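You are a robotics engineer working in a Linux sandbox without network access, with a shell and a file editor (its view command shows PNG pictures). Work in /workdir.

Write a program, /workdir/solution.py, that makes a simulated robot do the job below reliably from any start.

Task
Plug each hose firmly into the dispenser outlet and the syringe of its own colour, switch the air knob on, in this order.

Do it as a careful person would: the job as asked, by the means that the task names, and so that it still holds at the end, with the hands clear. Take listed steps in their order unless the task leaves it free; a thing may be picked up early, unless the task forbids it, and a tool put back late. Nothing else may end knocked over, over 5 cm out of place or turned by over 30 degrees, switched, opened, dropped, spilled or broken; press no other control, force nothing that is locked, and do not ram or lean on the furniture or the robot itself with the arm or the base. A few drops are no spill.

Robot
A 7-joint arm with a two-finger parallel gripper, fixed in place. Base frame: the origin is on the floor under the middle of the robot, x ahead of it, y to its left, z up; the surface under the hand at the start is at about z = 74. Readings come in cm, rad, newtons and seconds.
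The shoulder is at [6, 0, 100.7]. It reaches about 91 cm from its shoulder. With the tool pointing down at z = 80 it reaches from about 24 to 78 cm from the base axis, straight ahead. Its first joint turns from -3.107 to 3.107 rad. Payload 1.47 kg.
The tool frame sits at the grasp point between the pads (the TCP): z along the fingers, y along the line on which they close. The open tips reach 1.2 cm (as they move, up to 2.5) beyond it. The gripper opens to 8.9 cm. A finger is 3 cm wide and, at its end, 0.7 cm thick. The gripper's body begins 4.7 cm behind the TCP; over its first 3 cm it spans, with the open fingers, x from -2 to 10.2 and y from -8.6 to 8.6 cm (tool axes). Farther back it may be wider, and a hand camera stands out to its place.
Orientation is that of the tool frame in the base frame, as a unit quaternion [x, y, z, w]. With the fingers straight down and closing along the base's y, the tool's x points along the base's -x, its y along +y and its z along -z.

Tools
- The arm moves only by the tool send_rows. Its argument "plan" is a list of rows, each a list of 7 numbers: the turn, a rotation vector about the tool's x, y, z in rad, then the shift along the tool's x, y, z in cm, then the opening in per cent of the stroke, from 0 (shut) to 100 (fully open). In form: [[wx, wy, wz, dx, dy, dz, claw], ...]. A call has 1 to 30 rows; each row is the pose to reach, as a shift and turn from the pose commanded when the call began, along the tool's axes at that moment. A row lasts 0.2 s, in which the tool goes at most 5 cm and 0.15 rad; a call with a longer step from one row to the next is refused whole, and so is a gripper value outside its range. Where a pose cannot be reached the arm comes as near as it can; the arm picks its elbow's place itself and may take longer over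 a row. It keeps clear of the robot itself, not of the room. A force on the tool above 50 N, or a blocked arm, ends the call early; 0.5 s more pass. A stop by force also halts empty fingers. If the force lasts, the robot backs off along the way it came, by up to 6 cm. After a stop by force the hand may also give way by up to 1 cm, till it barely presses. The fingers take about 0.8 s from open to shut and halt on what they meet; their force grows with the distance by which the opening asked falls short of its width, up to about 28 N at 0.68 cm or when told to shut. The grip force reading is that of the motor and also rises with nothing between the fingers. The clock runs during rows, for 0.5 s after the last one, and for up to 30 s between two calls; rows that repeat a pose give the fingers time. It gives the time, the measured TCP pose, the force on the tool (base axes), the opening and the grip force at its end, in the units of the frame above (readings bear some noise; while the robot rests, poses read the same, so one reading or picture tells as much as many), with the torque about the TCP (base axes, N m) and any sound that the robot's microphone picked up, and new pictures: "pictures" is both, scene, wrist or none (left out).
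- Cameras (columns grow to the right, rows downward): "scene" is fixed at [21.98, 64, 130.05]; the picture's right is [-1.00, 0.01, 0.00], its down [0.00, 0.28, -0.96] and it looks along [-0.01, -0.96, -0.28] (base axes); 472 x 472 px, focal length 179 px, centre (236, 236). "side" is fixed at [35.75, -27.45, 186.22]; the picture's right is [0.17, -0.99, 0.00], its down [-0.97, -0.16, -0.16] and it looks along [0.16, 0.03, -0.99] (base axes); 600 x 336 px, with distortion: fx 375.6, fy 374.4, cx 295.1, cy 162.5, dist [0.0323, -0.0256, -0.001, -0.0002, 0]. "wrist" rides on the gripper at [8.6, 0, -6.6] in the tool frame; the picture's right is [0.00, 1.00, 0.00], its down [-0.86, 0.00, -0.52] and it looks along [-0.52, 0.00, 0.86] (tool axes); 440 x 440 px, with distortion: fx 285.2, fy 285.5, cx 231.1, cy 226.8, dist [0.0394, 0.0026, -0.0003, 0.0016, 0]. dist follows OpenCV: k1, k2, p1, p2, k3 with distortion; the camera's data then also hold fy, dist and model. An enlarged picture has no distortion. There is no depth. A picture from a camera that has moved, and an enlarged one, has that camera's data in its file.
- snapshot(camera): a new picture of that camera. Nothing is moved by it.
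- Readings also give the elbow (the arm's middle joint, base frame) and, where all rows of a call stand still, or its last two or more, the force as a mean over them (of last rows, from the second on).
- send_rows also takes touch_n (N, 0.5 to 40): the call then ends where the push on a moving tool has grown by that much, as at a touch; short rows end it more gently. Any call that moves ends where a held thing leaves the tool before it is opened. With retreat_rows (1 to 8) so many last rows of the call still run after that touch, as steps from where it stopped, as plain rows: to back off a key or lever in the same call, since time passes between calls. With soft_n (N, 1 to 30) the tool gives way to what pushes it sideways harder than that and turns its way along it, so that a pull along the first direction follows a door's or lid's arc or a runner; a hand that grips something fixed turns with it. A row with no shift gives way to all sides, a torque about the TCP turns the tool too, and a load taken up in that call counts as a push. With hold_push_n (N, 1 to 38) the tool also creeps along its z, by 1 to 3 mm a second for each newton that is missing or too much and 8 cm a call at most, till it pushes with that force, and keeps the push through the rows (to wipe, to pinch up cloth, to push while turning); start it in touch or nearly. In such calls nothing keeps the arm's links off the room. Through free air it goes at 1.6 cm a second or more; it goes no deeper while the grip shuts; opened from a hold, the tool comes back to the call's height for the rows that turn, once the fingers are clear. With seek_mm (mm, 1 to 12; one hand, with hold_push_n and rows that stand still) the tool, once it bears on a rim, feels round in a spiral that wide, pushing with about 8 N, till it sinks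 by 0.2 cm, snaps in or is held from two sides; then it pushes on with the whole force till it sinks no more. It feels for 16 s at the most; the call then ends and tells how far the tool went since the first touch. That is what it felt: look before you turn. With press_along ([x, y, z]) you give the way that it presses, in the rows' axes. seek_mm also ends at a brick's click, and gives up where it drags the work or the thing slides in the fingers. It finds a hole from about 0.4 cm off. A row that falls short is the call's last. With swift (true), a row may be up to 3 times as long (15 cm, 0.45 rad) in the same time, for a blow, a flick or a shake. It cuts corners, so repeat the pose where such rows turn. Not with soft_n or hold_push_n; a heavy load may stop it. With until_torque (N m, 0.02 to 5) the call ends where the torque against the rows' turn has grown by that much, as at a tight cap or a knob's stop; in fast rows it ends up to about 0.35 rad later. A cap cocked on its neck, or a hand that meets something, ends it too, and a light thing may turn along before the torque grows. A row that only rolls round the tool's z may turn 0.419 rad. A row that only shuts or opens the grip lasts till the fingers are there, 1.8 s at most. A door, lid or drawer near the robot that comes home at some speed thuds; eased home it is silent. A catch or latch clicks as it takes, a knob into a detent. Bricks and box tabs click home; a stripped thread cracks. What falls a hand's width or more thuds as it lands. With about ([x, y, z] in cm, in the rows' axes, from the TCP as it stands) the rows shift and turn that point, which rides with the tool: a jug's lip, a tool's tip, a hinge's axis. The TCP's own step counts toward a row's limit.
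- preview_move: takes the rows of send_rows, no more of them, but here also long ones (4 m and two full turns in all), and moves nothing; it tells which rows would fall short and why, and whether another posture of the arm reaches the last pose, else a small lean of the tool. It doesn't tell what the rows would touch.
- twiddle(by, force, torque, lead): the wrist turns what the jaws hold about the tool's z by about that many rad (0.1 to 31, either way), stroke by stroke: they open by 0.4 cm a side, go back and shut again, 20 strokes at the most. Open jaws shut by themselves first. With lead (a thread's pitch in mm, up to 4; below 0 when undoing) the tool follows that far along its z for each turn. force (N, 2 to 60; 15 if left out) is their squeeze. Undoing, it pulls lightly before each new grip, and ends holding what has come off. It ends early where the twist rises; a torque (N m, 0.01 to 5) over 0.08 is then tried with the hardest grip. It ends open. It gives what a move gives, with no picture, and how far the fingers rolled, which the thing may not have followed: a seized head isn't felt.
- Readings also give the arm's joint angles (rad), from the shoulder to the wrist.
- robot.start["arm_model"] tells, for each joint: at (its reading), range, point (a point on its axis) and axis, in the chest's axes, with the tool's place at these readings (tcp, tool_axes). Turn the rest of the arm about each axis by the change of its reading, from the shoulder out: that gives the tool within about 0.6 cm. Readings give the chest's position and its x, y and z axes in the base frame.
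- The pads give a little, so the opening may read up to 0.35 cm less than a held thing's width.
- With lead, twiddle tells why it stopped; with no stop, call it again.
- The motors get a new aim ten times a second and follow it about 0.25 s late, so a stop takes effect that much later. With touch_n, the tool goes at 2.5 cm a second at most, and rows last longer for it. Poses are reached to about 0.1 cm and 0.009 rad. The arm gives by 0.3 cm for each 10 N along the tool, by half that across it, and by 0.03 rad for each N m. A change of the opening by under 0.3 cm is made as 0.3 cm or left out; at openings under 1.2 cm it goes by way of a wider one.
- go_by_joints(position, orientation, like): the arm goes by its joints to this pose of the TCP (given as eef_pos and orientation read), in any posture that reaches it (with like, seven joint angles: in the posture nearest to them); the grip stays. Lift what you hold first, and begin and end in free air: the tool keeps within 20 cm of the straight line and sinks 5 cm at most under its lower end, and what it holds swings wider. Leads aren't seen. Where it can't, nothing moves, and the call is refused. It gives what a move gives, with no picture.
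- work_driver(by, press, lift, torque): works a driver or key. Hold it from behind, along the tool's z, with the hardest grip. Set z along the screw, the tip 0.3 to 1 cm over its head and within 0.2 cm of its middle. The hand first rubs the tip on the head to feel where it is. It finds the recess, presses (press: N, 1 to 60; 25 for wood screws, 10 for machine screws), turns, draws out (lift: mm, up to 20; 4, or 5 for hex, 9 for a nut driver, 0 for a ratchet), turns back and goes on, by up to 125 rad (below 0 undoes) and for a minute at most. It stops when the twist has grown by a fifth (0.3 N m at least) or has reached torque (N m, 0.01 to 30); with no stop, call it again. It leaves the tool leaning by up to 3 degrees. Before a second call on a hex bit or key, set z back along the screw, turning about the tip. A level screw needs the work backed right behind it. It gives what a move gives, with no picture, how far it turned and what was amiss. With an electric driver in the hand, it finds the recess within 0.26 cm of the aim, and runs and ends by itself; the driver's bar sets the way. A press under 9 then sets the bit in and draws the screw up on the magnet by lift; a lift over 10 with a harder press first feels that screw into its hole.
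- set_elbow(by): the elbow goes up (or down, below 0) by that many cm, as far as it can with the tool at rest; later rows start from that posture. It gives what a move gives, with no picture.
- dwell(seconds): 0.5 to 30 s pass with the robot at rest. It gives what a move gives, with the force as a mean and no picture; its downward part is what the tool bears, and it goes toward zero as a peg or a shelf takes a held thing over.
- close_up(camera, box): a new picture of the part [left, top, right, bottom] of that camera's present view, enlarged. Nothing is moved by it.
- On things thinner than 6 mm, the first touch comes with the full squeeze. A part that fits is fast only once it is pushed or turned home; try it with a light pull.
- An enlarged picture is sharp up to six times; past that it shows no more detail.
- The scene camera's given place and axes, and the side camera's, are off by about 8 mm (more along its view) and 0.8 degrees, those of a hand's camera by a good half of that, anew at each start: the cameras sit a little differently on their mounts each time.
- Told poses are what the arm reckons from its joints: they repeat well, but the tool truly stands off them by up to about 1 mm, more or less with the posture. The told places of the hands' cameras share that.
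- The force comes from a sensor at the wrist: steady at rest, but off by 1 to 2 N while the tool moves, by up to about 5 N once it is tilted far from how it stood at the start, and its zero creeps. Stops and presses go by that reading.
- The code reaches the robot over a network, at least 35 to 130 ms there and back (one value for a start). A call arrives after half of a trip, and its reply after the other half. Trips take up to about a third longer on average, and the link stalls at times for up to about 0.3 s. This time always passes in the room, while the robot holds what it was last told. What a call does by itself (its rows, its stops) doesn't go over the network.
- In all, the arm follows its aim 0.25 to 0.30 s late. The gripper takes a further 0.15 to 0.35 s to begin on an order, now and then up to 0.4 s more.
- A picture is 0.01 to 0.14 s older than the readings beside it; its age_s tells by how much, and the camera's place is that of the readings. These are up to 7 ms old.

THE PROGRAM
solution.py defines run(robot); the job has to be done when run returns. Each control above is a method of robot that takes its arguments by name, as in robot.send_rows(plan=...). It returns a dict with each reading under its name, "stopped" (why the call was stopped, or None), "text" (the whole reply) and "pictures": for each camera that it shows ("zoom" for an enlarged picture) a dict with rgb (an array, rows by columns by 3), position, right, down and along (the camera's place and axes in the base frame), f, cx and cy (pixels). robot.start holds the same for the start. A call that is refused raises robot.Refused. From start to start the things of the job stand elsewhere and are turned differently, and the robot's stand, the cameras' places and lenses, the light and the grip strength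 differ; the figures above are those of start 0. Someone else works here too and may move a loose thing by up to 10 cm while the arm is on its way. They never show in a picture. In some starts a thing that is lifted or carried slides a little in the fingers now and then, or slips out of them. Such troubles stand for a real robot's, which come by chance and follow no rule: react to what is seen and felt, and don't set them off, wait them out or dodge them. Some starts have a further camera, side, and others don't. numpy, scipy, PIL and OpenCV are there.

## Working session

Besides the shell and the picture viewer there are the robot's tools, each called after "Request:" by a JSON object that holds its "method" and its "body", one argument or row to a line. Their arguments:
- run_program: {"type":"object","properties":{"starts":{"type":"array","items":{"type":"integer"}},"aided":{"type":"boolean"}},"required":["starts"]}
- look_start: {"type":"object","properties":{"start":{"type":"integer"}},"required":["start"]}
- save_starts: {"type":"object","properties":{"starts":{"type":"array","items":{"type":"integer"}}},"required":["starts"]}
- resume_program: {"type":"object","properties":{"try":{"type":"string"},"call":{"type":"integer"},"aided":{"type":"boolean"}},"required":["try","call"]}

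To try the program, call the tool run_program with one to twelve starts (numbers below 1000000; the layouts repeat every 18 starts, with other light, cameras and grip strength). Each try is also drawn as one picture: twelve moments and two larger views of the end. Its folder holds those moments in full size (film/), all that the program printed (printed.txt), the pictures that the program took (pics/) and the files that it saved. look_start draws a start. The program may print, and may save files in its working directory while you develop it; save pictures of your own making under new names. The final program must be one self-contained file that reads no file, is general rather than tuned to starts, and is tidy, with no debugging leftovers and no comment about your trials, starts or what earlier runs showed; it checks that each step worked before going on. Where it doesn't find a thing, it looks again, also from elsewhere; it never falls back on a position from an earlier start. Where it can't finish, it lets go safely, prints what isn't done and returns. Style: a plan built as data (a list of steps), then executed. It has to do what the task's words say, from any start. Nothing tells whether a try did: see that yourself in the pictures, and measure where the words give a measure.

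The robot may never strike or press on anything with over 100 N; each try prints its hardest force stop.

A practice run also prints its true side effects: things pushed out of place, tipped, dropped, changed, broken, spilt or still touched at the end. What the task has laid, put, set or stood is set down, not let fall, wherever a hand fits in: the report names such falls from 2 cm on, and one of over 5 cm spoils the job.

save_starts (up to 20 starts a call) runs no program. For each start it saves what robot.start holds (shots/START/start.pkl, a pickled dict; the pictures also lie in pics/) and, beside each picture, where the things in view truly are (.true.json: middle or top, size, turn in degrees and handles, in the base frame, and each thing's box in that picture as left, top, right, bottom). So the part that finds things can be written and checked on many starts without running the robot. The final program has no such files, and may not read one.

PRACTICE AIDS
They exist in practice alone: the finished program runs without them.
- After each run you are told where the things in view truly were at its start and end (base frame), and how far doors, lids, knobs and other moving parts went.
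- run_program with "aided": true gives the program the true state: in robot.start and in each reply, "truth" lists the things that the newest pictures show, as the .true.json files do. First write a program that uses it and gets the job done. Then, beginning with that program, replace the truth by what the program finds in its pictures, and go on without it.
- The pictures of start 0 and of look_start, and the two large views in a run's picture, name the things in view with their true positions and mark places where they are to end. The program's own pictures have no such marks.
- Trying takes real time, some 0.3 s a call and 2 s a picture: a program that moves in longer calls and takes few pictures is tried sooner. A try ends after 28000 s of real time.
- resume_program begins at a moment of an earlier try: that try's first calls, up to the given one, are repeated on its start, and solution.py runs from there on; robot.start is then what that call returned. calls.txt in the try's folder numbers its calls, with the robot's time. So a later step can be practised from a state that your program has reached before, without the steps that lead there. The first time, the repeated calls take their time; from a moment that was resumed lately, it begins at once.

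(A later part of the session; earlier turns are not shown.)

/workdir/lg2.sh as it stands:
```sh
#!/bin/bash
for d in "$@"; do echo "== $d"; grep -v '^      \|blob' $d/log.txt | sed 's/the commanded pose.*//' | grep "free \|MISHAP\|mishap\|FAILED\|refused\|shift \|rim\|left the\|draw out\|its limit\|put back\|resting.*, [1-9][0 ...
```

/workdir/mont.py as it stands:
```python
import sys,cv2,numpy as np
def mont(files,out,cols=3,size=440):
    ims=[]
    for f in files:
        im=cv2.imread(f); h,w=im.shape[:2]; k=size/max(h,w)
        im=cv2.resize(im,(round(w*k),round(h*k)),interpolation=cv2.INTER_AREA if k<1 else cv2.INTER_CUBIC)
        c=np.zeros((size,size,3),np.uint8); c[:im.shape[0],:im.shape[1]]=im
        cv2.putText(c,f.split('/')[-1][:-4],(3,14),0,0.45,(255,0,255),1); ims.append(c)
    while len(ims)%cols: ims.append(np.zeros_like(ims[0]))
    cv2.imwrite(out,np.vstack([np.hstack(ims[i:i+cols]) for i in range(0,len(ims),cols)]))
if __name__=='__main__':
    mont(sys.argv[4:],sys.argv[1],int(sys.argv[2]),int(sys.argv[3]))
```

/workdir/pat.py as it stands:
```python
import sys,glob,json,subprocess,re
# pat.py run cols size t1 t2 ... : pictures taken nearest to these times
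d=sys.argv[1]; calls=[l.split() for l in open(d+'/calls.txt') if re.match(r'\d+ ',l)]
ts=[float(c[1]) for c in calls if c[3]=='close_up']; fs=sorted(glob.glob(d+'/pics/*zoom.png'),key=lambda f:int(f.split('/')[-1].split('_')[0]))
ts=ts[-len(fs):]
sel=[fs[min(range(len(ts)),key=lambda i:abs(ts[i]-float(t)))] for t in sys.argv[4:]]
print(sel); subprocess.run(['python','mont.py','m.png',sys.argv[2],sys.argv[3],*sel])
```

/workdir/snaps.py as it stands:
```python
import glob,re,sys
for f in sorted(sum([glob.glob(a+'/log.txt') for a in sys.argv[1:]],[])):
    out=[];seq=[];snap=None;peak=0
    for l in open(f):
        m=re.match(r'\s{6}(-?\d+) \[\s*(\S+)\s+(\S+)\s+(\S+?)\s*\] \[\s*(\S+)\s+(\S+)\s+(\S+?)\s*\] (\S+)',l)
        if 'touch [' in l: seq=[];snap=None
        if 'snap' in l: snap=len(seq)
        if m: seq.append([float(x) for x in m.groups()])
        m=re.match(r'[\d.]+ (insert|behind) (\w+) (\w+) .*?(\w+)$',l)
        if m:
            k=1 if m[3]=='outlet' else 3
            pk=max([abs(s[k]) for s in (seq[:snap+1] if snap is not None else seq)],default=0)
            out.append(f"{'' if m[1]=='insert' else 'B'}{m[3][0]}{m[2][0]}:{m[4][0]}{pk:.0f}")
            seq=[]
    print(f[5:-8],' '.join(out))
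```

View /workdir/m.png

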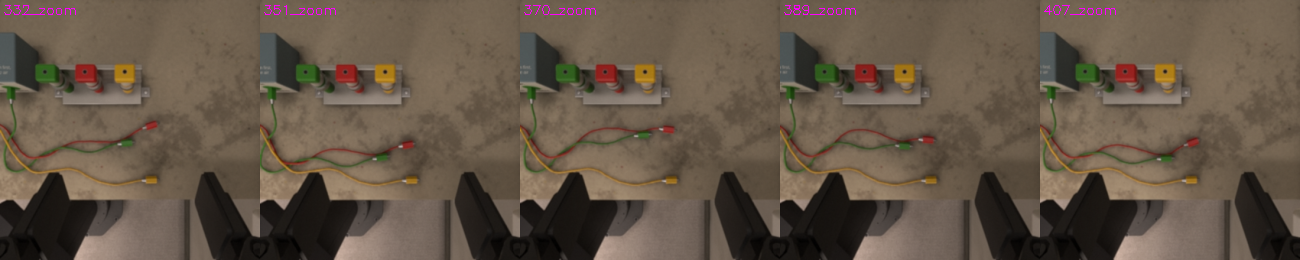

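Request:
{"method": "run_program", "body": {
  "starts": [123,141,68,66,73,85,58,59,63,64,65,62]
}}

```text
start 123: the program ran to its end; ended at 644 s after 405 calls; force stops 0; side effects: none; picture: runs/042_start123/film.png
truly, at the start (base frame, cm): yellow hose middle [31.6, 15.8, 74.3]; yellow hose plug middle [14.4, 32.8, 74.7], turned 45.0 degrees; yellow hose plug middle [48.8, -1.2, 74.7], turned -135.0 degrees; green hose middle [42.0, 24.5, 74.4]; green hose plug middle [30.9, 45.4, 74.7], turned 35.0 degrees; green hose plug middle [53.8, 4.1, 74.7], turned -144.0 degrees; red hose middle [48.2, 20.8, 74.3]; red hose plug middle [29.9, 36.0, 74.7], turned 48.0 degrees; red hose plug middle [67.0, 6.1, 74.7], turned -131.0 degrees; air knob middle [39.4, 44.9, 84.2], turned to 0.0 degrees (shut 0.0, open 90.0)
truly, at the end (base frame, cm): yellow hose middle [46.1, 24.7, 83.7]; yellow hose plug middle [36.9, 39.0, 78.5], turned -44.0 degrees; yellow hose plug middle [60.1, 17.7, 89.7], turned 87.0 degrees; green hose middle [42.5, 26.2, 80.8]; green hose plug middle [41.0, 34.9, 78.5], turned -44.0 degrees; green hose plug middle [50.9, 26.9, 89.7], turned 85.0 degrees; red hose middle [41.8, 29.8, 83.2]; red hose plug middle [32.8, 43.1, 78.5], turned -44.0 degrees; red hose plug middle [55.5, 22.3, 89.7], turned 86.0 degrees; air knob middle [39.4, 44.9, 84.2], turned to 90.0 degrees (shut 0.0, open 90.0)
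truly, parts that move: air knob turns from 0 (shut) to 90 (open) degrees: 0 at the start, 0 to 90 on the way, 90 at the end

start 141: the program ran to its end; ended at 683 s after 407 calls; force stops 0; side effects: none; picture: runs/042_start141/film.png
truly, at the start (base frame, cm): yellow hose middle [31.6, 15.8, 74.3]; yellow hose plug middle [14.4, 32.8, 74.7], turned 45.0 degrees; yellow hose plug middle [48.8, -1.2, 74.7], turned -135.0 degrees; green hose middle [42.0, 24.5, 74.4]; green hose plug middle [30.9, 45.4, 74.7], turned 35.0 degrees; green hose plug middle [53.8, 4.1, 74.7], turned -144.0 degrees; red hose middle [48.2, 20.8, 74.3]; red hose plug middle [29.9, 36.0, 74.7], turned 48.0 degrees; red hose plug middle [67.0, 6.1, 74.7], turned -131.0 degrees; air knob middle [39.4, 44.9, 84.2], turned to 0.0 degrees (shut 0.0, open 90.0)
truly, at the end (base frame, cm): yellow hose middle [45.5, 25.1, 83.8]; yellow hose plug middle [36.9, 39.0, 78.5], turned -44.0 degrees; yellow hose plug middle [60.1, 17.7, 89.7], turned 85.0 degrees; green hose middle [41.5, 27.2, 81.2]; green hose plug middle [41.0, 35.0, 78.5], turned -45.0 degrees; green hose plug middle [50.9, 26.9, 89.7], turned 85.0 degrees; red hose middle [42.3, 29.1, 83.2]; red hose plug middle [32.8, 43.1, 78.5], turned -44.0 degrees; red hose plug middle [55.5, 22.3, 89.7], turned 89.0 degrees; air knob middle [39.4, 44.9, 84.2], turned to 90.0 degrees (shut 0.0, open 90.0)
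truly, parts that move: air knob turns from 0 (shut) to 90 (open) degrees: 0 at the start, 0 to 90 on the way, 90 at the end

start 68: the program ran to its end; ended at 572 s after 357 calls; force stops 0; side effects: none; picture: runs/042_start68/film.png
truly, at the start (base frame, cm): yellow hose middle [36.3, 14.2, 74.4]; yellow hose plug middle [19.0, 30.9, 74.7], turned 49.0 degrees; yellow hose plug middle [53.3, -3.0, 74.7], turned -135.0 degrees; green hose middle [31.9, 20.9, 74.3]; green hose plug middle [13.1, 35.8, 74.7], turned 51.0 degrees; green hose plug middle [50.8, 6.0, 74.7], turned -131.0 degrees; red hose middle [47.6, 13.5, 74.3]; red hose plug middle [34.8, 34.0, 74.7], turned 32.0 degrees; red hose plug middle [60.5, -7.0, 74.7], turned -148.0 degrees; air knob middle [46.5, 37.8, 84.2], turned to 0.0 degrees (shut 0.0, open 90.0); green bangle middle [8.2, 44.1, 74.4], turned -172.0 degrees; wide blue bangle middle [14.4, 50.3, 74.7], turned 169.0 degrees
truly, at the end (base frame, cm): yellow hose middle [52.5, 17.9, 83.5]; yellow hose plug middle [44.0, 32.0, 78.5], turned -45.0 degrees; yellow hose plug middle [67.1, 10.6, 89.7], turned 83.0 degrees; green hose middle [49.2, 18.3, 81.3]; green hose plug middle [48.1, 27.9, 78.5], turned -44.0 degrees; green hose plug middle [58.0, 19.8, 89.7], turned 85.0 degrees; red hose middle [48.9, 22.7, 83.2]; red hose plug middle [39.8, 36.0, 78.5], turned -48.0 degrees; red hose plug middle [62.5, 15.2, 89.7], turned 86.0 degrees; air knob middle [46.5, 37.8, 84.2], turned to 90.0 degrees (shut 0.0, open 90.0)
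truly, parts that move: air knob turns from 0 (shut) to 90 (open) degrees: 0 at the start, 0 to 90 on the way, 90 at the end

start 66: the program ran to its end; ended at 839 s after 516 calls; force stops 2, the hardest at 65 N; side effects: none; picture: runs/042_start66/film.png
truly, at the start (base frame, cm): yellow hose middle [32.2, 25.5, 74.3]; yellow hose plug middle [14.8, 42.4, 74.7], turned 46.0 degrees; yellow hose plug middle [49.6, 8.7, 74.7], turned -134.0 degrees; green hose middle [33.6, 36.5, 74.3]; green hose plug middle [15.1, 52.1, 74.7], turned 50.0 degrees; green hose plug middle [52.0, 20.6, 74.7], turned -133.0 degrees; red hose middle [43.2, 35.3, 74.3]; red hose plug middle [28.8, 54.8, 74.7], turned 37.0 degrees; red hose plug middle [58.3, 16.1, 74.7], turned -144.0 degrees; air knob middle [39.4, 52.0, 84.2], turned to 0.0 degrees (shut 0.0, open 90.0)
truly, at the end (base frame, cm): yellow hose middle [46.1, 31.7, 83.7]; yellow hose plug middle [36.9, 46.1, 78.5], turned -43.0 degrees; yellow hose plug middle [60.1, 24.8, 89.7], turned 87.0 degrees; green hose middle [42.4, 33.2, 82.2]; green hose plug middle [41.0, 42.0, 78.5], turned -43.0 degrees; green hose plug middle [50.9, 34.0, 89.8], turned 88.0 degrees; red hose middle [41.9, 37.0, 83.2]; red hose plug middle [32.8, 50.2, 78.5], turned -42.0 degrees; red hose plug middle [55.5, 29.3, 89.7], turned 86.0 degrees; air knob middle [39.4, 52.0, 84.2], turned to 89.9 degrees (shut 0.0, open 90.0)
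truly, parts that move: air knob turns from 0 (shut) to 90 (open) degrees: 0 at the start, 0 to 90 on the way, 89.9 at the end

start 73: the program ran to its end; ended at 1338 s after 724 calls; force stops 2, the hardest at 50 N; side effects: none; picture: runs/042_start73/film.png
truly, at the start (base frame, cm): yellow hose middle [32.6, 34.3, 74.3]; yellow hose plug middle [15.9, 51.9, 74.7], turned 44.0 degrees; yellow hose plug middle [49.3, 16.8, 74.7], turned -136.0 degrees; green hose middle [34.9, 26.3, 74.3]; green hose plug middle [18.2, 43.9, 74.7], turned 43.0 degrees; green hose plug middle [51.5, 8.8, 74.7], turned -137.0 degrees; red hose middle [47.2, 34.7, 74.6]; red hose plug middle [30.3, 52.3, 74.7], turned 50.0 degrees; red hose plug middle [67.2, 20.9, 74.7], turned -130.0 degrees; air knob middle [39.4, 52.0, 84.2], turned to 0.0 degrees (shut 0.0, open 90.0)
truly, at the end (base frame, cm): yellow hose middle [45.8, 32.2, 83.4]; yellow hose plug middle [36.9, 46.1, 78.5], turned -43.0 degrees; yellow hose plug middle [60.1, 24.8, 89.7], turned 87.0 degrees; green hose middle [42.7, 33.2, 80.9]; green hose plug middle [41.0, 42.0, 78.5], turned 130.0 degrees; green hose plug middle [50.9, 34.0, 89.7], turned 90.0 degrees; red hose middle [47.3, 34.7, 74.5]; red hose plug middle [30.3, 52.3, 74.7], turned 50.0 degrees; red hose plug middle [67.1, 20.9, 74.7], turned -130.0 degrees; air knob middle [39.4, 52.0, 84.2], turned to 0.0 degrees (shut 0.0, open 90.0)
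truly, parts that move: air knob turns from 0 (shut) to 90 (open) degrees: 0 at the start, 0 to 0 on the way, 0 at the end
Not done:
  bring the plug for the second syringe to the front (the red hose cannot be reached)
  plug the third outlet (the red hose cannot be reached)
  plug the second syringe (the red hose cannot be reached)
  check all plugs (no plug is in the green outlet: it stays short of home)
  switch the air on (the air stays off, for no plug is home in the red syringe, red outlet, green outlet)

start 85: the program ran to its end; ended at 585 s after 369 calls; force stops 0; side effects: none; picture: runs/042_start85/film.png
truly, at the start (base frame, cm): yellow hose middle [49.8, 14.4, 74.4]; yellow hose plug middle [29.0, 26.5, 74.7], turned 59.0 degrees; yellow hose plug middle [70.5, 2.0, 74.7], turned -125.0 degrees; green hose middle [38.1, 29.6, 74.5]; green hose plug middle [24.8, 49.5, 74.7], turned 35.0 degrees; green hose plug middle [52.0, 9.8, 74.7], turned -149.0 degrees; red hose middle [46.3, 20.5, 74.3]; red hose plug middle [31.8, 39.9, 74.7], turned 37.0 degrees; red hose plug middle [60.6, 1.0, 74.7], turned -144.0 degrees; air knob middle [46.5, 44.9, 84.2], turned to 0.0 degrees (shut 0.0, open 90.0)
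truly, at the end (base frame, cm): yellow hose middle [51.4, 25.8, 79.8]; yellow hose plug middle [44.0, 39.0, 78.5], turned -44.0 degrees; yellow hose plug middle [64.7, 11.1, 74.7], turned -154.0 degrees; green hose middle [46.4, 26.2, 82.2]; green hose plug middle [48.1, 34.9, 78.5], turned 113.0 degrees; green hose plug middle [57.9, 26.8, 89.7], turned 73.0 degrees; red hose middle [47.6, 28.2, 81.1]; red hose plug middle [39.9, 43.1, 78.5], turned -43.0 degrees; red hose plug middle [57.5, 22.2, 76.2], turned -179.0 degrees; air knob middle [46.5, 44.9, 84.2], turned to 0.0 degrees (shut 0.0, open 90.0)
truly, parts that move: air knob turns from 0 (shut) to 90 (open) degrees: 0 at the start, 0 to 0 on the way, 0 at the end
Not done:
  plug the second syringe (the red hose cannot be reached)
  plug the third syringe (the yellow hose cannot be reached)
  check all plugs (the red hose cannot be reached)
  switch the air on (the air stays off, for no plug is home in the red syringe, yellow syringe)

start 58: the program ran to its end; ended at 763 s after 472 calls; force stops 0; side effects: none; picture: runs/042_start58/film.png
truly, at the start (base frame, cm): yellow hose middle [41.4, 20.2, 74.3]; yellow hose plug middle [21.9, 34.6, 74.7], turned 54.0 degrees; yellow hose plug middle [60.9, 5.9, 74.7], turned -126.0 degrees; green hose middle [58.1, 14.2, 74.4]; green hose plug middle [38.4, 28.1, 74.7], turned 49.0 degrees; green hose plug middle [78.2, 0.9, 74.7], turned -126.0 degrees; red hose middle [54.5, 16.4, 74.4]; red hose plug middle [39.1, 34.4, 74.7], turned 43.0 degrees; red hose plug middle [70.8, -1.2, 74.7], turned -138.0 degrees; air knob middle [50.0, 41.4, 84.2], turned to 0.0 degrees (shut 0.0, open 90.0)
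truly, at the end (base frame, cm): yellow hose middle [56.0, 21.4, 83.6]; yellow hose plug middle [47.5, 35.5, 78.5], turned -45.0 degrees; yellow hose plug middle [70.7, 14.1, 89.7], turned 86.0 degrees; green hose middle [54.3, 22.0, 81.8]; green hose plug middle [51.6, 31.4, 78.5], turned -43.0 degrees; green hose plug middle [61.5, 23.4, 89.7], turned 88.0 degrees; red hose middle [52.8, 25.9, 83.8]; red hose plug middle [43.4, 39.6, 78.5], turned -44.0 degrees; red hose plug middle [66.1, 18.8, 89.7], turned 87.0 degrees; air knob middle [50.0, 41.4, 84.2], turned to 90.0 degrees (shut 0.0, open 90.0)
truly, parts that move: air knob turns from 0 (shut) to 90 (open) degrees: 0 at the start, 0 to 90 on the way, 90 at the end

start 59: the program ran to its end; ended at 594 s after 389 calls; force stops 0; side effects: none; picture: runs/042_start59/film.png
truly, at the start (base frame, cm): yellow hose middle [55.0, 7.3, 74.3]; yellow hose plug middle [36.8, 23.2, 74.7], turned 52.0 degrees; yellow hose plug middle [74.9, -6.8, 74.7], turned -128.0 degrees; green hose middle [62.3, 9.8, 74.4]; green hose plug middle [42.3, 23.7, 74.7], turned 49.0 degrees; green hose plug middle [82.5, -3.6, 74.7], turned -124.0 degrees; red hose middle [47.9, 25.4, 74.3]; red hose plug middle [34.2, 45.1, 74.7], turned 33.0 degrees; red hose plug middle [60.8, 5.6, 74.7], turned -142.0 degrees; air knob middle [53.5, 37.8, 84.2], turned to 0.0 degrees (shut 0.0, open 90.0); wide blue bangle middle [21.4, 50.3, 74.7], turned 169.0 degrees; green bangle middle [15.3, 44.1, 74.4], turned -172.0 degrees; wide pink bangle middle [27.6, 56.4, 75.0], turned 152.0 degrees; yellow bangle middle [9.1, 50.3, 74.4], turned 157.0 degrees
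truly, at the end (base frame, cm): yellow hose middle [59.8, 17.3, 83.7]; yellow hose plug middle [51.1, 31.9, 78.5], turned -44.0 degrees; yellow hose plug middle [74.2, 10.6, 89.7], turned 87.0 degrees; green hose middle [57.5, 19.0, 81.1]; green hose plug middle [55.1, 27.8, 78.5], turned -47.0 degrees; green hose plug middle [65.1, 19.8, 89.7], turned 86.0 degrees; red hose middle [55.5, 22.5, 83.4]; red hose plug middle [46.9, 36.0, 78.5], turned -45.0 degrees; red hose plug middle [69.6, 15.2, 89.7], turned 85.0 degrees; air knob middle [53.5, 37.8, 84.2], turned to 90.0 degrees (shut 0.0, open 90.0)
truly, parts that move: air knob turns from 0 (shut) to 90 (open) degrees: 0 at the start, 0 to 90 on the way, 90 at the end

start 63: the program ran to its end; ended at 499 s after 340 calls; force stops 0; side effects: none; picture: runs/042_start63/film.png
truly, at the start (base frame, cm): yellow hose middle [38.5, 25.7, 74.4]; yellow hose plug middle [22.2, 43.6, 74.7], turned 40.0 degrees; yellow hose plug middle [55.3, 8.4, 74.7], turned -135.0 degrees; green hose middle [47.8, 20.2, 74.4]; green hose plug middle [31.7, 38.0, 74.7], turned 43.0 degrees; green hose plug middle [63.9, 2.2, 74.7], turned -141.0 degrees; red hose middle [54.9, 29.0, 74.3]; red hose plug middle [42.2, 49.6, 74.7], turned 32.0 degrees; red hose plug middle [67.6, 8.4, 74.7], turned -148.0 degrees; air knob middle [53.5, 44.9, 84.2], turned to 0.0 degrees (shut 0.0, open 90.0)
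truly, at the end (base frame, cm): yellow hose middle [60.1, 25.4, 83.5]; yellow hose plug middle [51.1, 39.0, 78.5], turned -44.0 degrees; yellow hose plug middle [74.2, 17.7, 89.7], turned 85.0 degrees; green hose middle [56.3, 25.5, 81.0]; green hose plug middle [55.2, 34.9, 78.5], turned -44.0 degrees; green hose plug middle [65.0, 26.9, 89.9], turned 86.0 degrees; red hose middle [56.6, 29.6, 83.7]; red hose plug middle [47.0, 43.1, 78.5], turned -44.0 degrees; red hose plug middle [69.6, 22.3, 89.7], turned 88.0 degrees; air knob middle [53.5, 44.9, 84.2], turned to 90.0 degrees (shut 0.0, open 90.0)
truly, parts that move: air knob turns from 0 (shut) to 90 (open) degrees: 0 at the start, 0 to 90 on the way, 90 at the end

start 64: the program ran to its end; ended at 565 s after 358 calls; force stops 0; side effects: none; picture: runs/042_start64/film.png
truly, at the start (base frame, cm): yellow hose middle [28.4, -13.4, 74.3]; yellow hose plug middle [28.1, 10.8, 74.8], turned -9.0 degrees; yellow hose plug middle [29.9, -37.6, 74.7], turned -178.0 degrees; green hose middle [31.1, 1.2, 74.3]; green hose plug middle [28.6, 25.3, 74.7], turned 2.0 degrees; green hose plug middle [34.0, -22.7, 74.7], turned -174.0 degrees; red hose middle [36.6, -0.1, 74.3]; red hose plug middle [33.9, 23.9, 74.7], turned 6.0 degrees; red hose plug middle [39.2, -24.2, 74.7], turned -174.0 degrees; air knob middle [54.6, 8.9, 84.2], turned to 0.0 degrees (shut 0.0, open 90.0); wide pink bangle middle [49.4, 40.4, 75.0], turned 107.0 degrees; wide blue bangle middle [40.7, 40.4, 74.7], turned 124.0 degrees; green bangle middle [32.0, 40.4, 74.4], turned 143.0 degrees
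truly, at the end (base frame, cm): yellow hose middle [45.0, -10.1, 83.6]; yellow hose plug middle [48.7, 6.5, 78.5], turned -90.0 degrees; yellow hose plug middle [50.0, -24.9, 89.7], turned 44.0 degrees; green hose middle [43.0, -6.5, 81.2]; green hose plug middle [48.7, 0.7, 78.5], turned -89.0 degrees; green hose plug middle [50.0, -12.0, 89.7], turned 41.0 degrees; red hose middle [45.6, -3.4, 83.2]; red hose plug middle [48.7, 12.3, 78.5], turned -89.0 degrees; red hose plug middle [50.0, -18.5, 89.8], turned 41.0 degrees; air knob middle [54.6, 8.9, 84.2], turned to 90.0 degrees (shut 0.0, open 90.0)
truly, parts that move: air knob turns from 0 (shut) to 90 (open) degrees: 0 at the start, 0 to 90 on the way, 90 at the end

start 65: the program ran to its end; ended at 612 s after 383 calls; force stops 0; side effects: none; picture: runs/042_start65/film.png
truly, at the start (base frame, cm): yellow hose middle [29.5, 18.3, 74.3]; yellow hose plug middle [11.5, 34.5, 74.7], turned 48.0 degrees; yellow hose plug middle [47.6, 2.1, 74.7], turned -132.0 degrees; green hose middle [44.7, 19.7, 74.3]; green hose plug middle [30.8, 39.5, 74.7], turned 35.0 degrees; green hose plug middle [58.7, -0.1, 74.7], turned -145.0 degrees; red hose middle [43.2, 22.8, 74.4]; red hose plug middle [25.4, 39.1, 74.7], turned 49.0 degrees; red hose plug middle [61.5, 6.8, 74.7], turned -133.0 degrees; air knob middle [42.9, 41.4, 84.2], turned to 0.0 degrees (shut 0.0, open 90.0); wide pink bangle middle [17.0, 60.0, 75.0], turned 152.0 degrees
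truly, at the end (base frame, cm): yellow hose middle [48.9, 21.5, 84.0]; yellow hose plug middle [40.4, 35.5, 78.5], turned -45.0 degrees; yellow hose plug middle [63.7, 14.2, 89.7], turned 85.0 degrees; green hose middle [46.1, 22.2, 81.2]; green hose plug middle [44.5, 31.4, 78.5], turned -43.0 degrees; green hose plug middle [54.4, 23.3, 89.7], turned 88.0 degrees; red hose middle [44.7, 25.7, 83.1]; red hose plug middle [36.4, 39.6, 78.5], turned -43.0 degrees; red hose plug middle [59.0, 18.7, 89.7], turned 86.0 degrees; air knob middle [42.9, 41.4, 84.2], turned to 90.0 degrees (shut 0.0, open 90.0)
truly, parts that move: air knob turns from 0 (shut) to 90 (open) degrees: 0 at the start, 0 to 90 on the way, 90 at the end

start 62: the program ran to its end; ended at 700 s after 458 calls; force stops 0; side effects: none; picture: runs/042_start62/film.png
truly, at the start (base frame, cm): yellow hose middle [56.6, 10.7, 74.3]; yellow hose plug middle [44.8, 31.7, 74.7], turned 33.0 degrees; yellow hose plug middle [70.9, -9.1, 74.7], turned -147.0 degrees; green hose middle [47.3, 12.1, 74.3]; green hose plug middle [30.4, 29.4, 74.7], turned 44.0 degrees; green hose plug middle [64.3, -5.1, 74.7], turned -136.0 degrees; red hose middle [47.2, 24.1, 74.3]; red hose plug middle [31.3, 42.4, 74.7], turned 41.0 degrees; red hose plug middle [63.1, 5.9, 74.7], turned -139.0 degrees; air knob middle [53.5, 37.8, 84.2], turned to 0.0 degrees (shut 0.0, open 90.0)
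truly, at the end (base frame, cm): yellow hose middle [59.9, 17.2, 83.7]; yellow hose plug middle [51.0, 31.9, 78.5], turned -42.0 degrees; yellow hose plug middle [74.2, 10.6, 89.7], turned 88.0 degrees; green hose middle [56.1, 18.5, 81.6]; green hose plug middle [55.2, 27.9, 78.5], turned -45.0 degrees; green hose plug middle [65.0, 19.8, 89.7], turned 67.0 degrees; red hose middle [55.7, 22.6, 83.4]; red hose plug middle [47.0, 36.1, 78.5], turned -43.0 degrees; red hose plug middle [69.6, 15.2, 89.7], turned 86.0 degrees; air knob middle [53.5, 37.8, 84.2], turned to 90.0 degrees (shut 0.0, open 90.0)
truly, parts that move: air knob turns from 0 (shut) to 90 (open) degrees: 0 at the start, 0 to 90 on the way, 90 at the end
```

```bash
cd /workdir; ./lg2.sh runs/042_start73 runs/042_start85 runs/042_start66 | cut -c1-150; python snaps.py 'runs/042_*'; grep "gap " runs/042_start63/log.txt runs/042_start73/log.txt | cut -c1-120 | head -40
```

```text
== runs/042_start73
80.8 free green syringe [-23.27 -38.88  74.8 ] -92 True False
80.8 free red syringe [ -3.65 -41.28  74.78] -84 False False
   shift [-10.26 -13.98  74.23] -90 0 0.45 0.1 [-11.33   3.89   0.  ] 6
   mishap Mishap('the fingers came down on something')
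120.0 free red syringe [ -3.6  -41.28  74.78] -84 False False
   shift [-10.04 -15.26  74.22] -88 25 0.45 0.1 [-11.55   3.88   0.  ] 6
   mishap Mishap('the fingers did not get a clean hold')
162.3 free red syringe [ -3.6  -41.28  74.77] -84 False False
   shift [-10.77 -14.65  74.22] 91 0 0.45 0.1 [-10.82   3.86   0.  ] 6
   mishap Mishap('the fingers did not get a clean hold')
203.7 free red syringe [ -3.65 -41.27  74.78] -85 False False
   shift [-10.12 -15.39  74.23] -87 25 0.45 0.1 [-11.47   3.88   0.  ] 6
   mishap Mishap('the fingers did not get a clean hold')
247.8 free red syringe [ -3.65 -41.27  74.77] -85 False False
269.6 FAILED bring the plug for the second syringe to the front the red hose cannot be reached
279.9 free yellow syringe [-19.21 -31.58  74.74] -91 True False
282.7 free green outlet [-20.51   9.58  74.79] 89 True [(True, True)]
333.3 free yellow outlet [-16.53  16.81  74.74] 89 True [(True, True)]
383.4 free red outlet [-5.99  7.   74.8 ] 94 True [(True, False)]
393.9 FAILED plug the third outlet the red hose cannot be reached
402.3 free green syringe [-23.2  -39.13  74.8 ] -76 True [(True, True), (True, True), (True, True)]
441.1 insert green syringe (0, 0) rim
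457.5 insert green syringe (0, 0) rim
499.0 free red syringe [ -3.66 -41.28  74.78] -84 False [(True, False), (True, False), (True, False)]
526.8 FAILED plug the second syringe the red hose cannot be reached
544.0 free yellow syringe [-19.09 -32.01  74.74] -66 True [(True, True), (True, True), (True, True)]
   ! 1034.6 stopped in row 3: the force on the tool passed its limit at 50 N (the readings are from after the stop); 
   ! 1165.8 stopped in row 4: the force on the tool passed its limit at 50 N (the readings are from after the stop); 
1329.0 FAILED check all plugs no plug is in the green outlet: it stays short of home
1332.3 FAILED switch the air on the air stays off, for no plug is home in the red syringe, red outlet, green outlet
== runs/042_start85
76.0 free green syringe [-21.25 -28.7   74.78] -103 True False
76.0 free red syringe [-21.35 -41.08  74.81] -100 True False
76.0 free yellow syringe [-13.69 -47.4   74.78] -80 True False
79.1 free green outlet [-12.04  18.69  74.77] 80 True [(True, True)]
133.7 free yellow outlet [-29.59  -1.8   74.77] 116 True [(True, True)]
190.6 free red outlet [-13.89   6.9   74.75] 82 True [(True, True)]
271.1 free green syringe [-21.25 -29.27  74.75] -94 True [(False, True), (False, True), (False, True)]
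   shift [-21.2  -29.27  74.75] -79 12 1.732 0.1 [-3.91  0.07  0.  ] 6
300.1 free green syringe [-25.41 -30.46  74.76] -89 True [(False, True), (False, True), (False, True)]
   shift [-20.04 -35.82  74.8 ] -45 -15 1.732 0.1 [-5.07  6.16  0.  ] 6
329.5 free green syringe [-25.28 -30.47  74.77] -91 True [(False, True), (False, True), (False, True)]
   shift [-25.77 -35.21  74.76] -83 25 1.732 0.1 [3.45 0.   0.  ] 6
358.1 free green syringe [-25.35 -30.55  74.75] -93 True [(False, True), (False, True), (True, True)]
   shift [-22.45 -35.59  74.8 ] -73 25 1.732 0.1 [-2.92  1.49  0.  ] 6
386.0 free green syringe [-25.22 -30.43  74.77] -89 True [(False, True), (False, True), (False, True)]
   shift [-25.2  -30.42  74.75] -92 0 1.732 0.51 [2.87 0.   0.  ] 6
413.9 free green syringe [-22.56 -30.65  74.76] -77 True [(True, True), (True, True), (True, True)]
   draw out red syringe
487.0 FAILED plug the second syringe the red hose cannot be reached
505.8 free yellow syringe [-11.36 -36.71  74.74] -109 True [(True, False), (True, False), (True, False)]
505.8 FAILED plug the third syringe the yellow hose cannot be reached
   draw out red syringe
576.3 FAILED check all plugs the red hose cannot be reached
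580.1 FAILED switch the air on the air stays off, for no plug is home in the red syringe, yellow syringe
== runs/042_start66
83.0 free green syringe [-13.44 -30.97  74.74] -89 True False
83.0 free red syringe [-12.14 -38.63  74.75] -99 True False
83.0 free yellow syringe [-23.47 -37.78  74.75] -86 True False
86.5 free green outlet [-17.07  17.22  74.75] 96 True [(True, True)]
141.0 free yellow outlet [-24.2   10.43  74.74] 86 True [(True, True)]
220.9 free red outlet [-5.57  9.41 74.75] 84 True [(True, False)]
   shift [-5.46 10.08 74.75] 97 0 1.732 0.1 [-6.24  1.5   0.  ] 6
250.2 free red outlet [-11.7   10.83  74.74] 96 True [(True, True)]
326.6 free green syringe [-13.22 -34.27  74.75] -67 True [(False, True), (False, True), (False, True)]
   shift [-13.21 -34.24  74.75] -68 0 1.732 0.51 [-3.  -1.5  0. ] 6
354.9 free green syringe [-16.34 -35.88  74.76] -76 True [(False, True), (False, True), (False, True)]
   shift [-16.33 -35.84  74.75] -76 0 1.732 0.51 [-2.88 -1.5   0.  ] 6
   mishap Mishap("the move was stopped: stopped in row 4: the force on the tool changed by as much as was asked; 
379.4 free green syringe [-16.06 -35.86  74.75] -72 True [(False, True), (False, True), (False, True)]
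   shift [-16.01 -35.83  74.75] -70 0 1.732 0.51 [-3.19 -1.5   0.  ] 6
411.3 free green syringe [-19.37 -37.16  74.77] -75 True [(False, True), (False, True), (False, True)]
   shift [-19.32 -37.12  74.75] -74 0 1.732 0.51 [6.12 0.   0.  ] 6
442.7 free green syringe [-13.49 -37.26  74.75] -75 True [(False, True), (False, True), (False, True)]
   shift [-13.47 -37.22  74.75] -75 0 1.732 0.51 [-2.73  1.5   0.  ] 6
   mishap Mishap('the fingers did not get a clean hold')
466.8 free green syringe [-13.81 -37.42  74.75] -66 True [(False, True), (False, True), (False, True)]
   shift [-13.8  -37.39  74.75] -66 0 1.732 0.51 [-3.9  0.   0. ] 6
496.4 free green syringe [-17.93 -37.55  74.76] -78 True [(False, True), (False, True), (False, True)]
   shift [-17.88 -37.49  74.75] -76 0 1.732 0.51 [4.68 1.5  0.  ] 6
   ! 510.0 stopped in row 1: the force on the tool passed its limit at 65 N (the readings are from after the stop); 
   mishap Mishap('the fingers did not get a clean hold')
519.7 free green syringe [-18.23 -37.7   74.76] -69 True [(False, True), (False, True), (False, True)]
   shift [-18.46 -37.02  74.75] 111 0 1.732 0.51 [-2.24  6.    0.  ] 6
550.0 free green syringe [-20.65 -31.83  74.74] -75 True [(True, True), (True, True), (True, True)]
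   ! 612.6 stopped in row 3: the force on the tool passed its limit at 50 N (the readings are from after the stop); 
636.5 free red syringe [-16.44 -40.25  74.75] -93 True [(True, True), (True, True), (True, True)]
704.7 free yellow syringe [-23.57 -37.31  74.75] -83 True [(True, True), (True, True), (True, True)]
042_start123 og:h23 oy:h22 or:h19 sg:h24 sr:h21 sy:s28 Bsy:h25
042_start141 og:h24 oy:h24 or:h26 sg:h17 sr:s27 Bsr:h26 sy:h17
042_start58 og:r13 og:h20 oy:h23 or:h26 sg:s27 Bsg:h26 sr:s26 Bsr:h29 sy:h24
042_start59 og:h22 oy:s15 Boy:h19 or:h20 sg:h21 sr:h27 sy:s25 Bsy:h27
042_start62 og:s15 Bog:h19 oy:h30 or:h23 sg:h24 sr:h21 sy:s26 Bsy:h26
042_start63 og:h27 oy:h26 or:h20 sg:h19 sr:s26 Bsr:h24 sy:h21
042_start64 og:h23 oy:s30 Boy:h30 or:h27 sg:h20 sr:h20 sy:s26 Bsy:h27
042_start65 og:h20 oy:h26 or:h26 sg:h24 sr:h21 sy:h17
042_start66 og:h23 oy:s27 Boy:h18 or:s27 Bor:h23 sg:s26 Bsg:h31 sr:h17 sy:s25 Bsy:h26
042_start68 og:h25 oy:h23 or:h15 sg:h27 sr:h21 sy:h16
042_start73 og:h23 oy:h15 sg:r13 sg:r14 sg:h21 sy:h21 Bog:s40 Bog:s41 Bog:s41 Bog:s39 Bog:s39 Bog:s44 Bog:s40 Bog:s42 Bog:s40 Bog:s40
042_start85 og:h27 oy:h22 or:s29 Bor:h29 sg:h17
runs/042_start63/log.txt:   gap red syringe [ 0.04 -0.02  0.01] 1.0
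runs/042_start63/log.txt:   gap yellow syringe [ 0.15 -0.09  0.07] 0.99
runs/042_start63/log.txt:   gap green syringe [-0.12 -0.01  0.06] 0.99
runs/042_start63/log.txt:   gap red outlet [ 0.    0.03 -0.  ] 0.99
runs/042_start63/log.txt:   gap yellow outlet [ 0.04  0.03 -0.  ] 1.0
runs/042_start63/log.txt:   gap green outlet [ 0.02  0.03 -0.  ] 1.0
runs/042_start73/log.txt:   gap red syringe [ 1.56  0.03 -0.04] 0.0
runs/042_start73/log.txt:   gap red syringe [-0.04  0.04  0.  ] 0.0
runs/042_start73/log.txt:   gap red syringe [ 1.08  0.01 -0.03] 0.0
runs/042_start73/log.txt:   gap yellow syringe [ 0.17  0.18 -0.01] 1.0
runs/042_start73/log.txt:   gap green syringe [-0.09  0.05  0.05] 0.99
runs/042_start73/log.txt:   gap red outlet [ 0.98  0.11 -0.37] 0.0
runs/042_start73/log.txt:   gap red outlet [0.59 0.41 0.07] 0.02
runs/042_start73/log.txt:   gap red outlet [ 0.7  -0.04 -0.04] 0.0
runs/042_start73/log.txt:   gap yellow outlet [-0.11  0.    0.  ] 1.0
runs/042_start73/log.txt:   gap green outlet [-0.25  0.11  0.  ] 1.0
runs/042_start73/log.txt:   gap green outlet [-0.32  0.06  0.01] 1.0
runs/042_start73/log.txt:   gap green outlet [-0.3   0.14 -0.02] 0.99
runs/042_start73/log.txt:   gap green outlet [-0.25  0.08  0.  ] 1.0
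runs/042_start73/log.txt:   gap green outlet [-0.28  0.04  0.01] 1.0
runs/042_start73/log.txt:   gap green outlet [-0.27  0.09 -0.02] 1.0
runs/042_start73/log.txt:   gap green outlet [-0.23  0.09  0.  ] 1.0
runs/042_start73/log.txt:   gap green outlet [-0.27  0.04  0.01] 1.0
runs/042_start73/log.txt:   gap green outlet [-0.22  0.09 -0.02] 0.99
runs/042_start73/log.txt:   gap green outlet [-0.23  0.09  0.  ] 1.0
runs/042_start73/log.txt:   gap green outlet [-0.29  0.06  0.01] 0.99
runs/042_start73/log.txt:   gap green outlet [-0.25  0.09 -0.02] 0.99
runs/042_start73/log.txt:   gap green outlet [-0.22  0.11  0.  ] 1.0
runs/042_start73/log.txt:   gap green outlet [-0.26  0.08  0.01] 0.99
runs/042_start73/log.txt:   gap green outlet [-0.24  0.11 -0.02] 0.99
runs/042_start73/log.txt:   gap green outlet [-0.24  0.12  0.  ] 1.0
runs/042_start73/log.txt:   gap green outlet [-0.27  0.07  0.01] 1.0
runs/042_start73/log.txt:   gap green outlet [-0.24  0.11 -0.02] 0.99
runs/042_start73/log.txt:   gap green outlet [-0.25  0.06  0.  ] 1.0
runs/042_start73/log.txt:   gap green outlet [-0.29  0.04  0.  ] 0.99
runs/042_start73/log.txt:   gap green outlet [-0.27  0.1  -0.02] 0.99
runs/042_start73/log.txt:   gap green outlet [-0.23  0.09  0.  ] 1.0
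runs/042_start73/log.txt:   gap green outlet [-0.31  0.07  0.01] 0.99
runs/042_start73/log.txt:   gap green outlet [-0.24  0.12 -0.02] 0.99
runs/042_start73/log.txt:   gap green outlet [-0.25  0.05 -0.  ] 1.0
```

View /workdir/runs/042_start85/film.png

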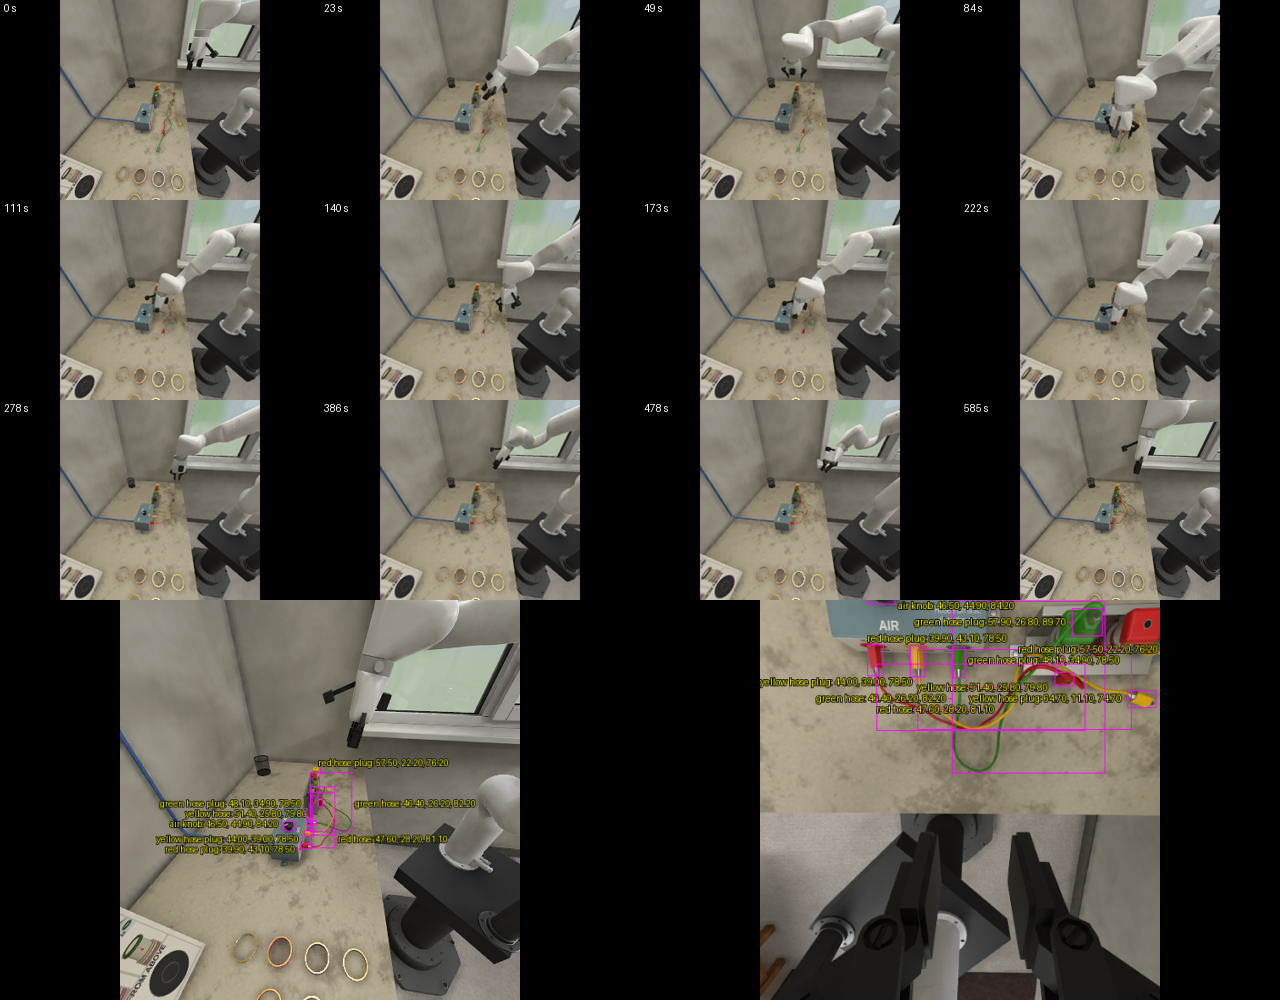

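```bash
cd /workdir && grep -B16 "insert green syringe" runs/042_start63/log.txt | cut -c1-130; echo; awk '/^496.4 free/,/^519.7/' runs/042_start66/log.txt | grep -v blob | cut -c1-170; echo; grep -B14 -A8 "612.6" runs/042_start66/log.txt | cut -c1-130; echo; head -30 runs/042_start73/log.txt | grep -v blob| cut -c1-200; awk '/^80.8 free red/,/^269.6/' runs/042_start73/log.txt | grep -v blob | cut -c1-150
```

```text
   width 1.68
   inspect [-0.07  0.05  0.  ] [-0.   -0.01 -0.  ] 0.998 1.68 tip [-0.07  0.05  0.  ]
   carry 0 [array([-22.52, -39.83,  79.5 ]), array([-12.61, -21.28,  94.69]), array([ -6.61, -21.28,  94.69])]
   inspect [-0.01  0.05 -0.  ] [-0.   -0.    0.01] 0.993 1.68 tip [-0.01  0.05  0.  ]
      touch [-0.25  0.27  2.79] [-0.01  0.05 -0.13]
      5 [-0.41  0.45  3.99] [-0.01  0.06 -0.19] 1.68
      10 [ 0.96 -0.18  8.57] [-0.03  0.05 -0.32] 1.68
      14 [ 1.3  -0.93 11.57] [-0.    0.04 -0.44] 1.68
      18 [ 0.25  0.19 16.75] [-0.01  0.05 -0.54] 1.68
   ! 291.5 None ['heard: snap']
      22 [ 3.63 -1.38 18.79] [-0.01  0.05 -0.82] 1.68
      19 [ 0.69  0.19 18.58] [-0.02  0.04 -0.82] 1.68
      4 [-0.25  0.29  5.88] [-0.    0.06 -0.8 ] 1.68
      0 [-0.16 -0.11 -1.58] [ 0.01  0.05 -0.78] 1.68
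      -4 [-3.47  1.02 -6.23] [ 0.01  0.04 -0.78] 1.68
      0 [ 0.53 -1.58  1.34] [ 0.01  0.05 -0.78] 1.68
298.1 insert green syringe (0, 0) home

496.4 free green syringe [-17.93 -37.55  74.76] -78 True [(False, True), (False, True), (False, True)]
   crossings red green [-16.74 -41.08  74.79] [-17.13 -39.29  74.45] [] []
   crossings red green [-16.74 -41.08  74.79] [-14.37  -6.96  74.45] [] [35.25]
   resting 0.989 [(np.float64(0.989), 0)]
   shift [-17.88 -37.49  74.75] -76 0 1.732 0.51 [4.68 1.5  0.  ] 6
   down [0.02 0.06 0.03] [0.  0.7 0.4]
   ! 510.0 stopped in row 1: the force on the tool passed its limit at 65 N (the readings are from after the stop); the commanded pose is now the measured one []
   width 0.0
   mishap Mishap('the fingers did not get a clean hold')
519.7 free green syringe [-18.23 -37.7   74.76] -69 True [(False, True), (False, True), (False, True)]

      14 [-0.34  0.   13.25] [-0.01  0.05 -0.33] 1.67
      18 [ 1.25 -0.32 16.49] [ 0.    0.04 -0.46] 1.67
      22 [ 1.09 -0.05 21.12] [-0.    0.04 -0.51] 1.67
      25 [-0.76  0.16 24.2 ] [-0.03  0.06 -0.55] 1.67
      28 [ 0.28 -0.69 25.53] [-0.1   0.05 -0.87] 1.67
      4 [0.14 0.83 5.28] [-0.1   0.06 -0.87] 1.67
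      0 [-1.86 -1.12 -0.56] [-0.11  0.05 -0.87] 1.67
596.2 insert green syringe (0, 0) stiff
   ferrule 0.59
      touch [-1.17  0.38  3.03] [-0.01 -0.01  0.  ]
      8 [-0.98  0.12  7.46] [ 0.04 -0.03  0.  ] 0.59
      15 [ 0.49 -0.57 14.59] [ 0.04 -0.03  0.  ] 0.59
      22 [ 1.37 -0.68 22.24] [ 0.03 -0.03 -0.01] 0.59
      27 [ 0.86 -0.81 26.52] [ 0.01  0.03 -0.03] 0.59
   ! 612.6 stopped in row 3: the force on the tool passed its limit at 50 N (the readings are from after the stop); the commanded 
      31 [-2.39 -0.29 30.53] [-0.33  0.05 -0.51] 0.59
      28 [-5.96  0.94  0.53] [-0.14  0.07 -0.47] 0.59
      4 [-0.63 -0.89  3.54] [-0.12  0.06 -0.47] 0.59
      0 [0.19 0.94 0.55] [-0.15  0.02 -0.46] 0.59
      -4 [-1.41 -0.53 -0.84] [-0.09  0.02 -0.43] 0.56
      0 [-2.11 -0.33 -0.44] [-0.05 -0.06 -0.18] 0.31
619.4 behind green syringe home
    blob red [56.39 11.85 74.75] -48 overlap 0.93 [0.36 0.  ]

station -12 [array([39.41, 51.82, 85.49])] None
station -30 [array([39.41, 51.82, 85.49])] {'red': array([55.4 , 29.21, 89.73]), 'yellow': array([59.95, 24.64, 89.84]), 'green': array([50.85, 33.81, 89.56])}
   no view -170 -35 23
   no view -165 -15 26
adjust [6 6 6 3 3 3] [0.4  0.2  0.89] [ 0.05 -0.45 -2.2 ] miss [0.04 0.08]
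adjust [6 6 6 3 3 3] [0.4  0.2  0.89] [ 0.05 -0.45 -2.2 ] miss [0.04 0.08]
holes 47.07418415324486 [39.25 51.96 84.45] 
 [[ -5.56  -5.54  -5.59  -4.64  -4.67  -4.7 ]
 [-27.24 -33.78 -20.69   3.57  -2.26  -8.1 ]
 [ 88.51  88.59  88.44  78.42  78.57  78.7 ]]
80.8 free green syringe [-23.27 -38.88  74.8 ] -92 True False
80.8 free red syringe [ -3.65 -41.28  74.78] -84 False False
   shift [-10.26 -13.98  74.23] -90 0 0.45 0.1 [-11.33   3.89   0.  ] 6
   ! 110.1 stopped in row 9: the force on the tool changed by as much as was asked; the commanded pose now lies on the row's line, as far along as the tool got []
   down [0.05 0.03 0.35] [-0.2  0.   1.2]
   mishap Mishap('the fingers came down on something')
120.0 free red syringe [ -3.6  -41.28  74.78] -84 False False
   shift [-10.04 -15.26  74.22] -88 25 0.45 0.1 [-11.55   3.88   0.  ] 6
   ! 149.1 stopped in row 9: the force on the tool changed by as much as was asked; the commanded pose now lies on the row's line, as far along as the tool got []
   down [0.01 0.06 0.15] [-0.1  0.1  0.8]
   width 0.05
   mishap Mishap('the fingers did not get a clean hold')
80.8 free red syringe [ -3.65 -41.28  74.78] -84 False False
   shift [-10.26 -13.98  74.23] -90 0 0.45 0.1 [-11.33   3.89   0.  ] 6
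   ! 110.1 stopped in row 9: the force on the tool changed by as much as was asked; the commanded pose now lies on the row's line, as far along as the
   down [0.05 0.03 0.35] [-0.2  0.   1.2]
   mishap Mishap('the fingers came down on something')
120.0 free red syringe [ -3.6  -41.28  74.78] -84 False False
   shift [-10.04 -15.26  74.22] -88 25 0.45 0.1 [-11.55   3.88   0.  ] 6
   ! 149.1 stopped in row 9: the force on the tool changed by as much as was asked; the commanded pose now lies on the row's line, as far along as the
   down [0.01 0.06 0.15] [-0.1  0.1  0.8]
   width 0.05
   mishap Mishap('the fingers did not get a clean hold')
162.3 free red syringe [ -3.6  -41.28  74.77] -84 False False
   shift [-10.77 -14.65  74.22] 91 0 0.45 0.1 [-10.82   3.86   0.  ] 6
   ! 192.4 stopped in row 9: the force on the tool changed by as much as was asked; the commanded pose now lies on the row's line, as far along as the
   down [0.09 0.1  0.3 ] [0.2 0.4 0.2]
   width 0.0
   mishap Mishap('the fingers did not get a clean hold')
203.7 free red syringe [ -3.65 -41.27  74.78] -85 False False
   shift [-10.12 -15.39  74.23] -87 25 0.45 0.1 [-11.47   3.88   0.  ] 6
   ! 234.6 stopped in row 8: the force on the tool changed by as much as was asked; the commanded pose now lies on the row's line, as far along as the
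   down [ 0.01 -0.07  0.27] [-0.3  0.5  1.2]
   width 0.0
   mishap Mishap('the fingers did not get a clean hold')
247.8 free red syringe [ -3.65 -41.27  74.77] -85 False False
269.6 FAILED bring the plug for the second syringe to the front the red hose cannot be reached
```

```bash
cd /workdir && python pat.py runs/042_start73 3 440 80.8 120.0 383.4
```

```text
['runs/042_start73/pics/060_zoom.png', 'runs/042_start73/pics/075_zoom.png', 'runs/042_start73/pics/203_zoom.png']
```

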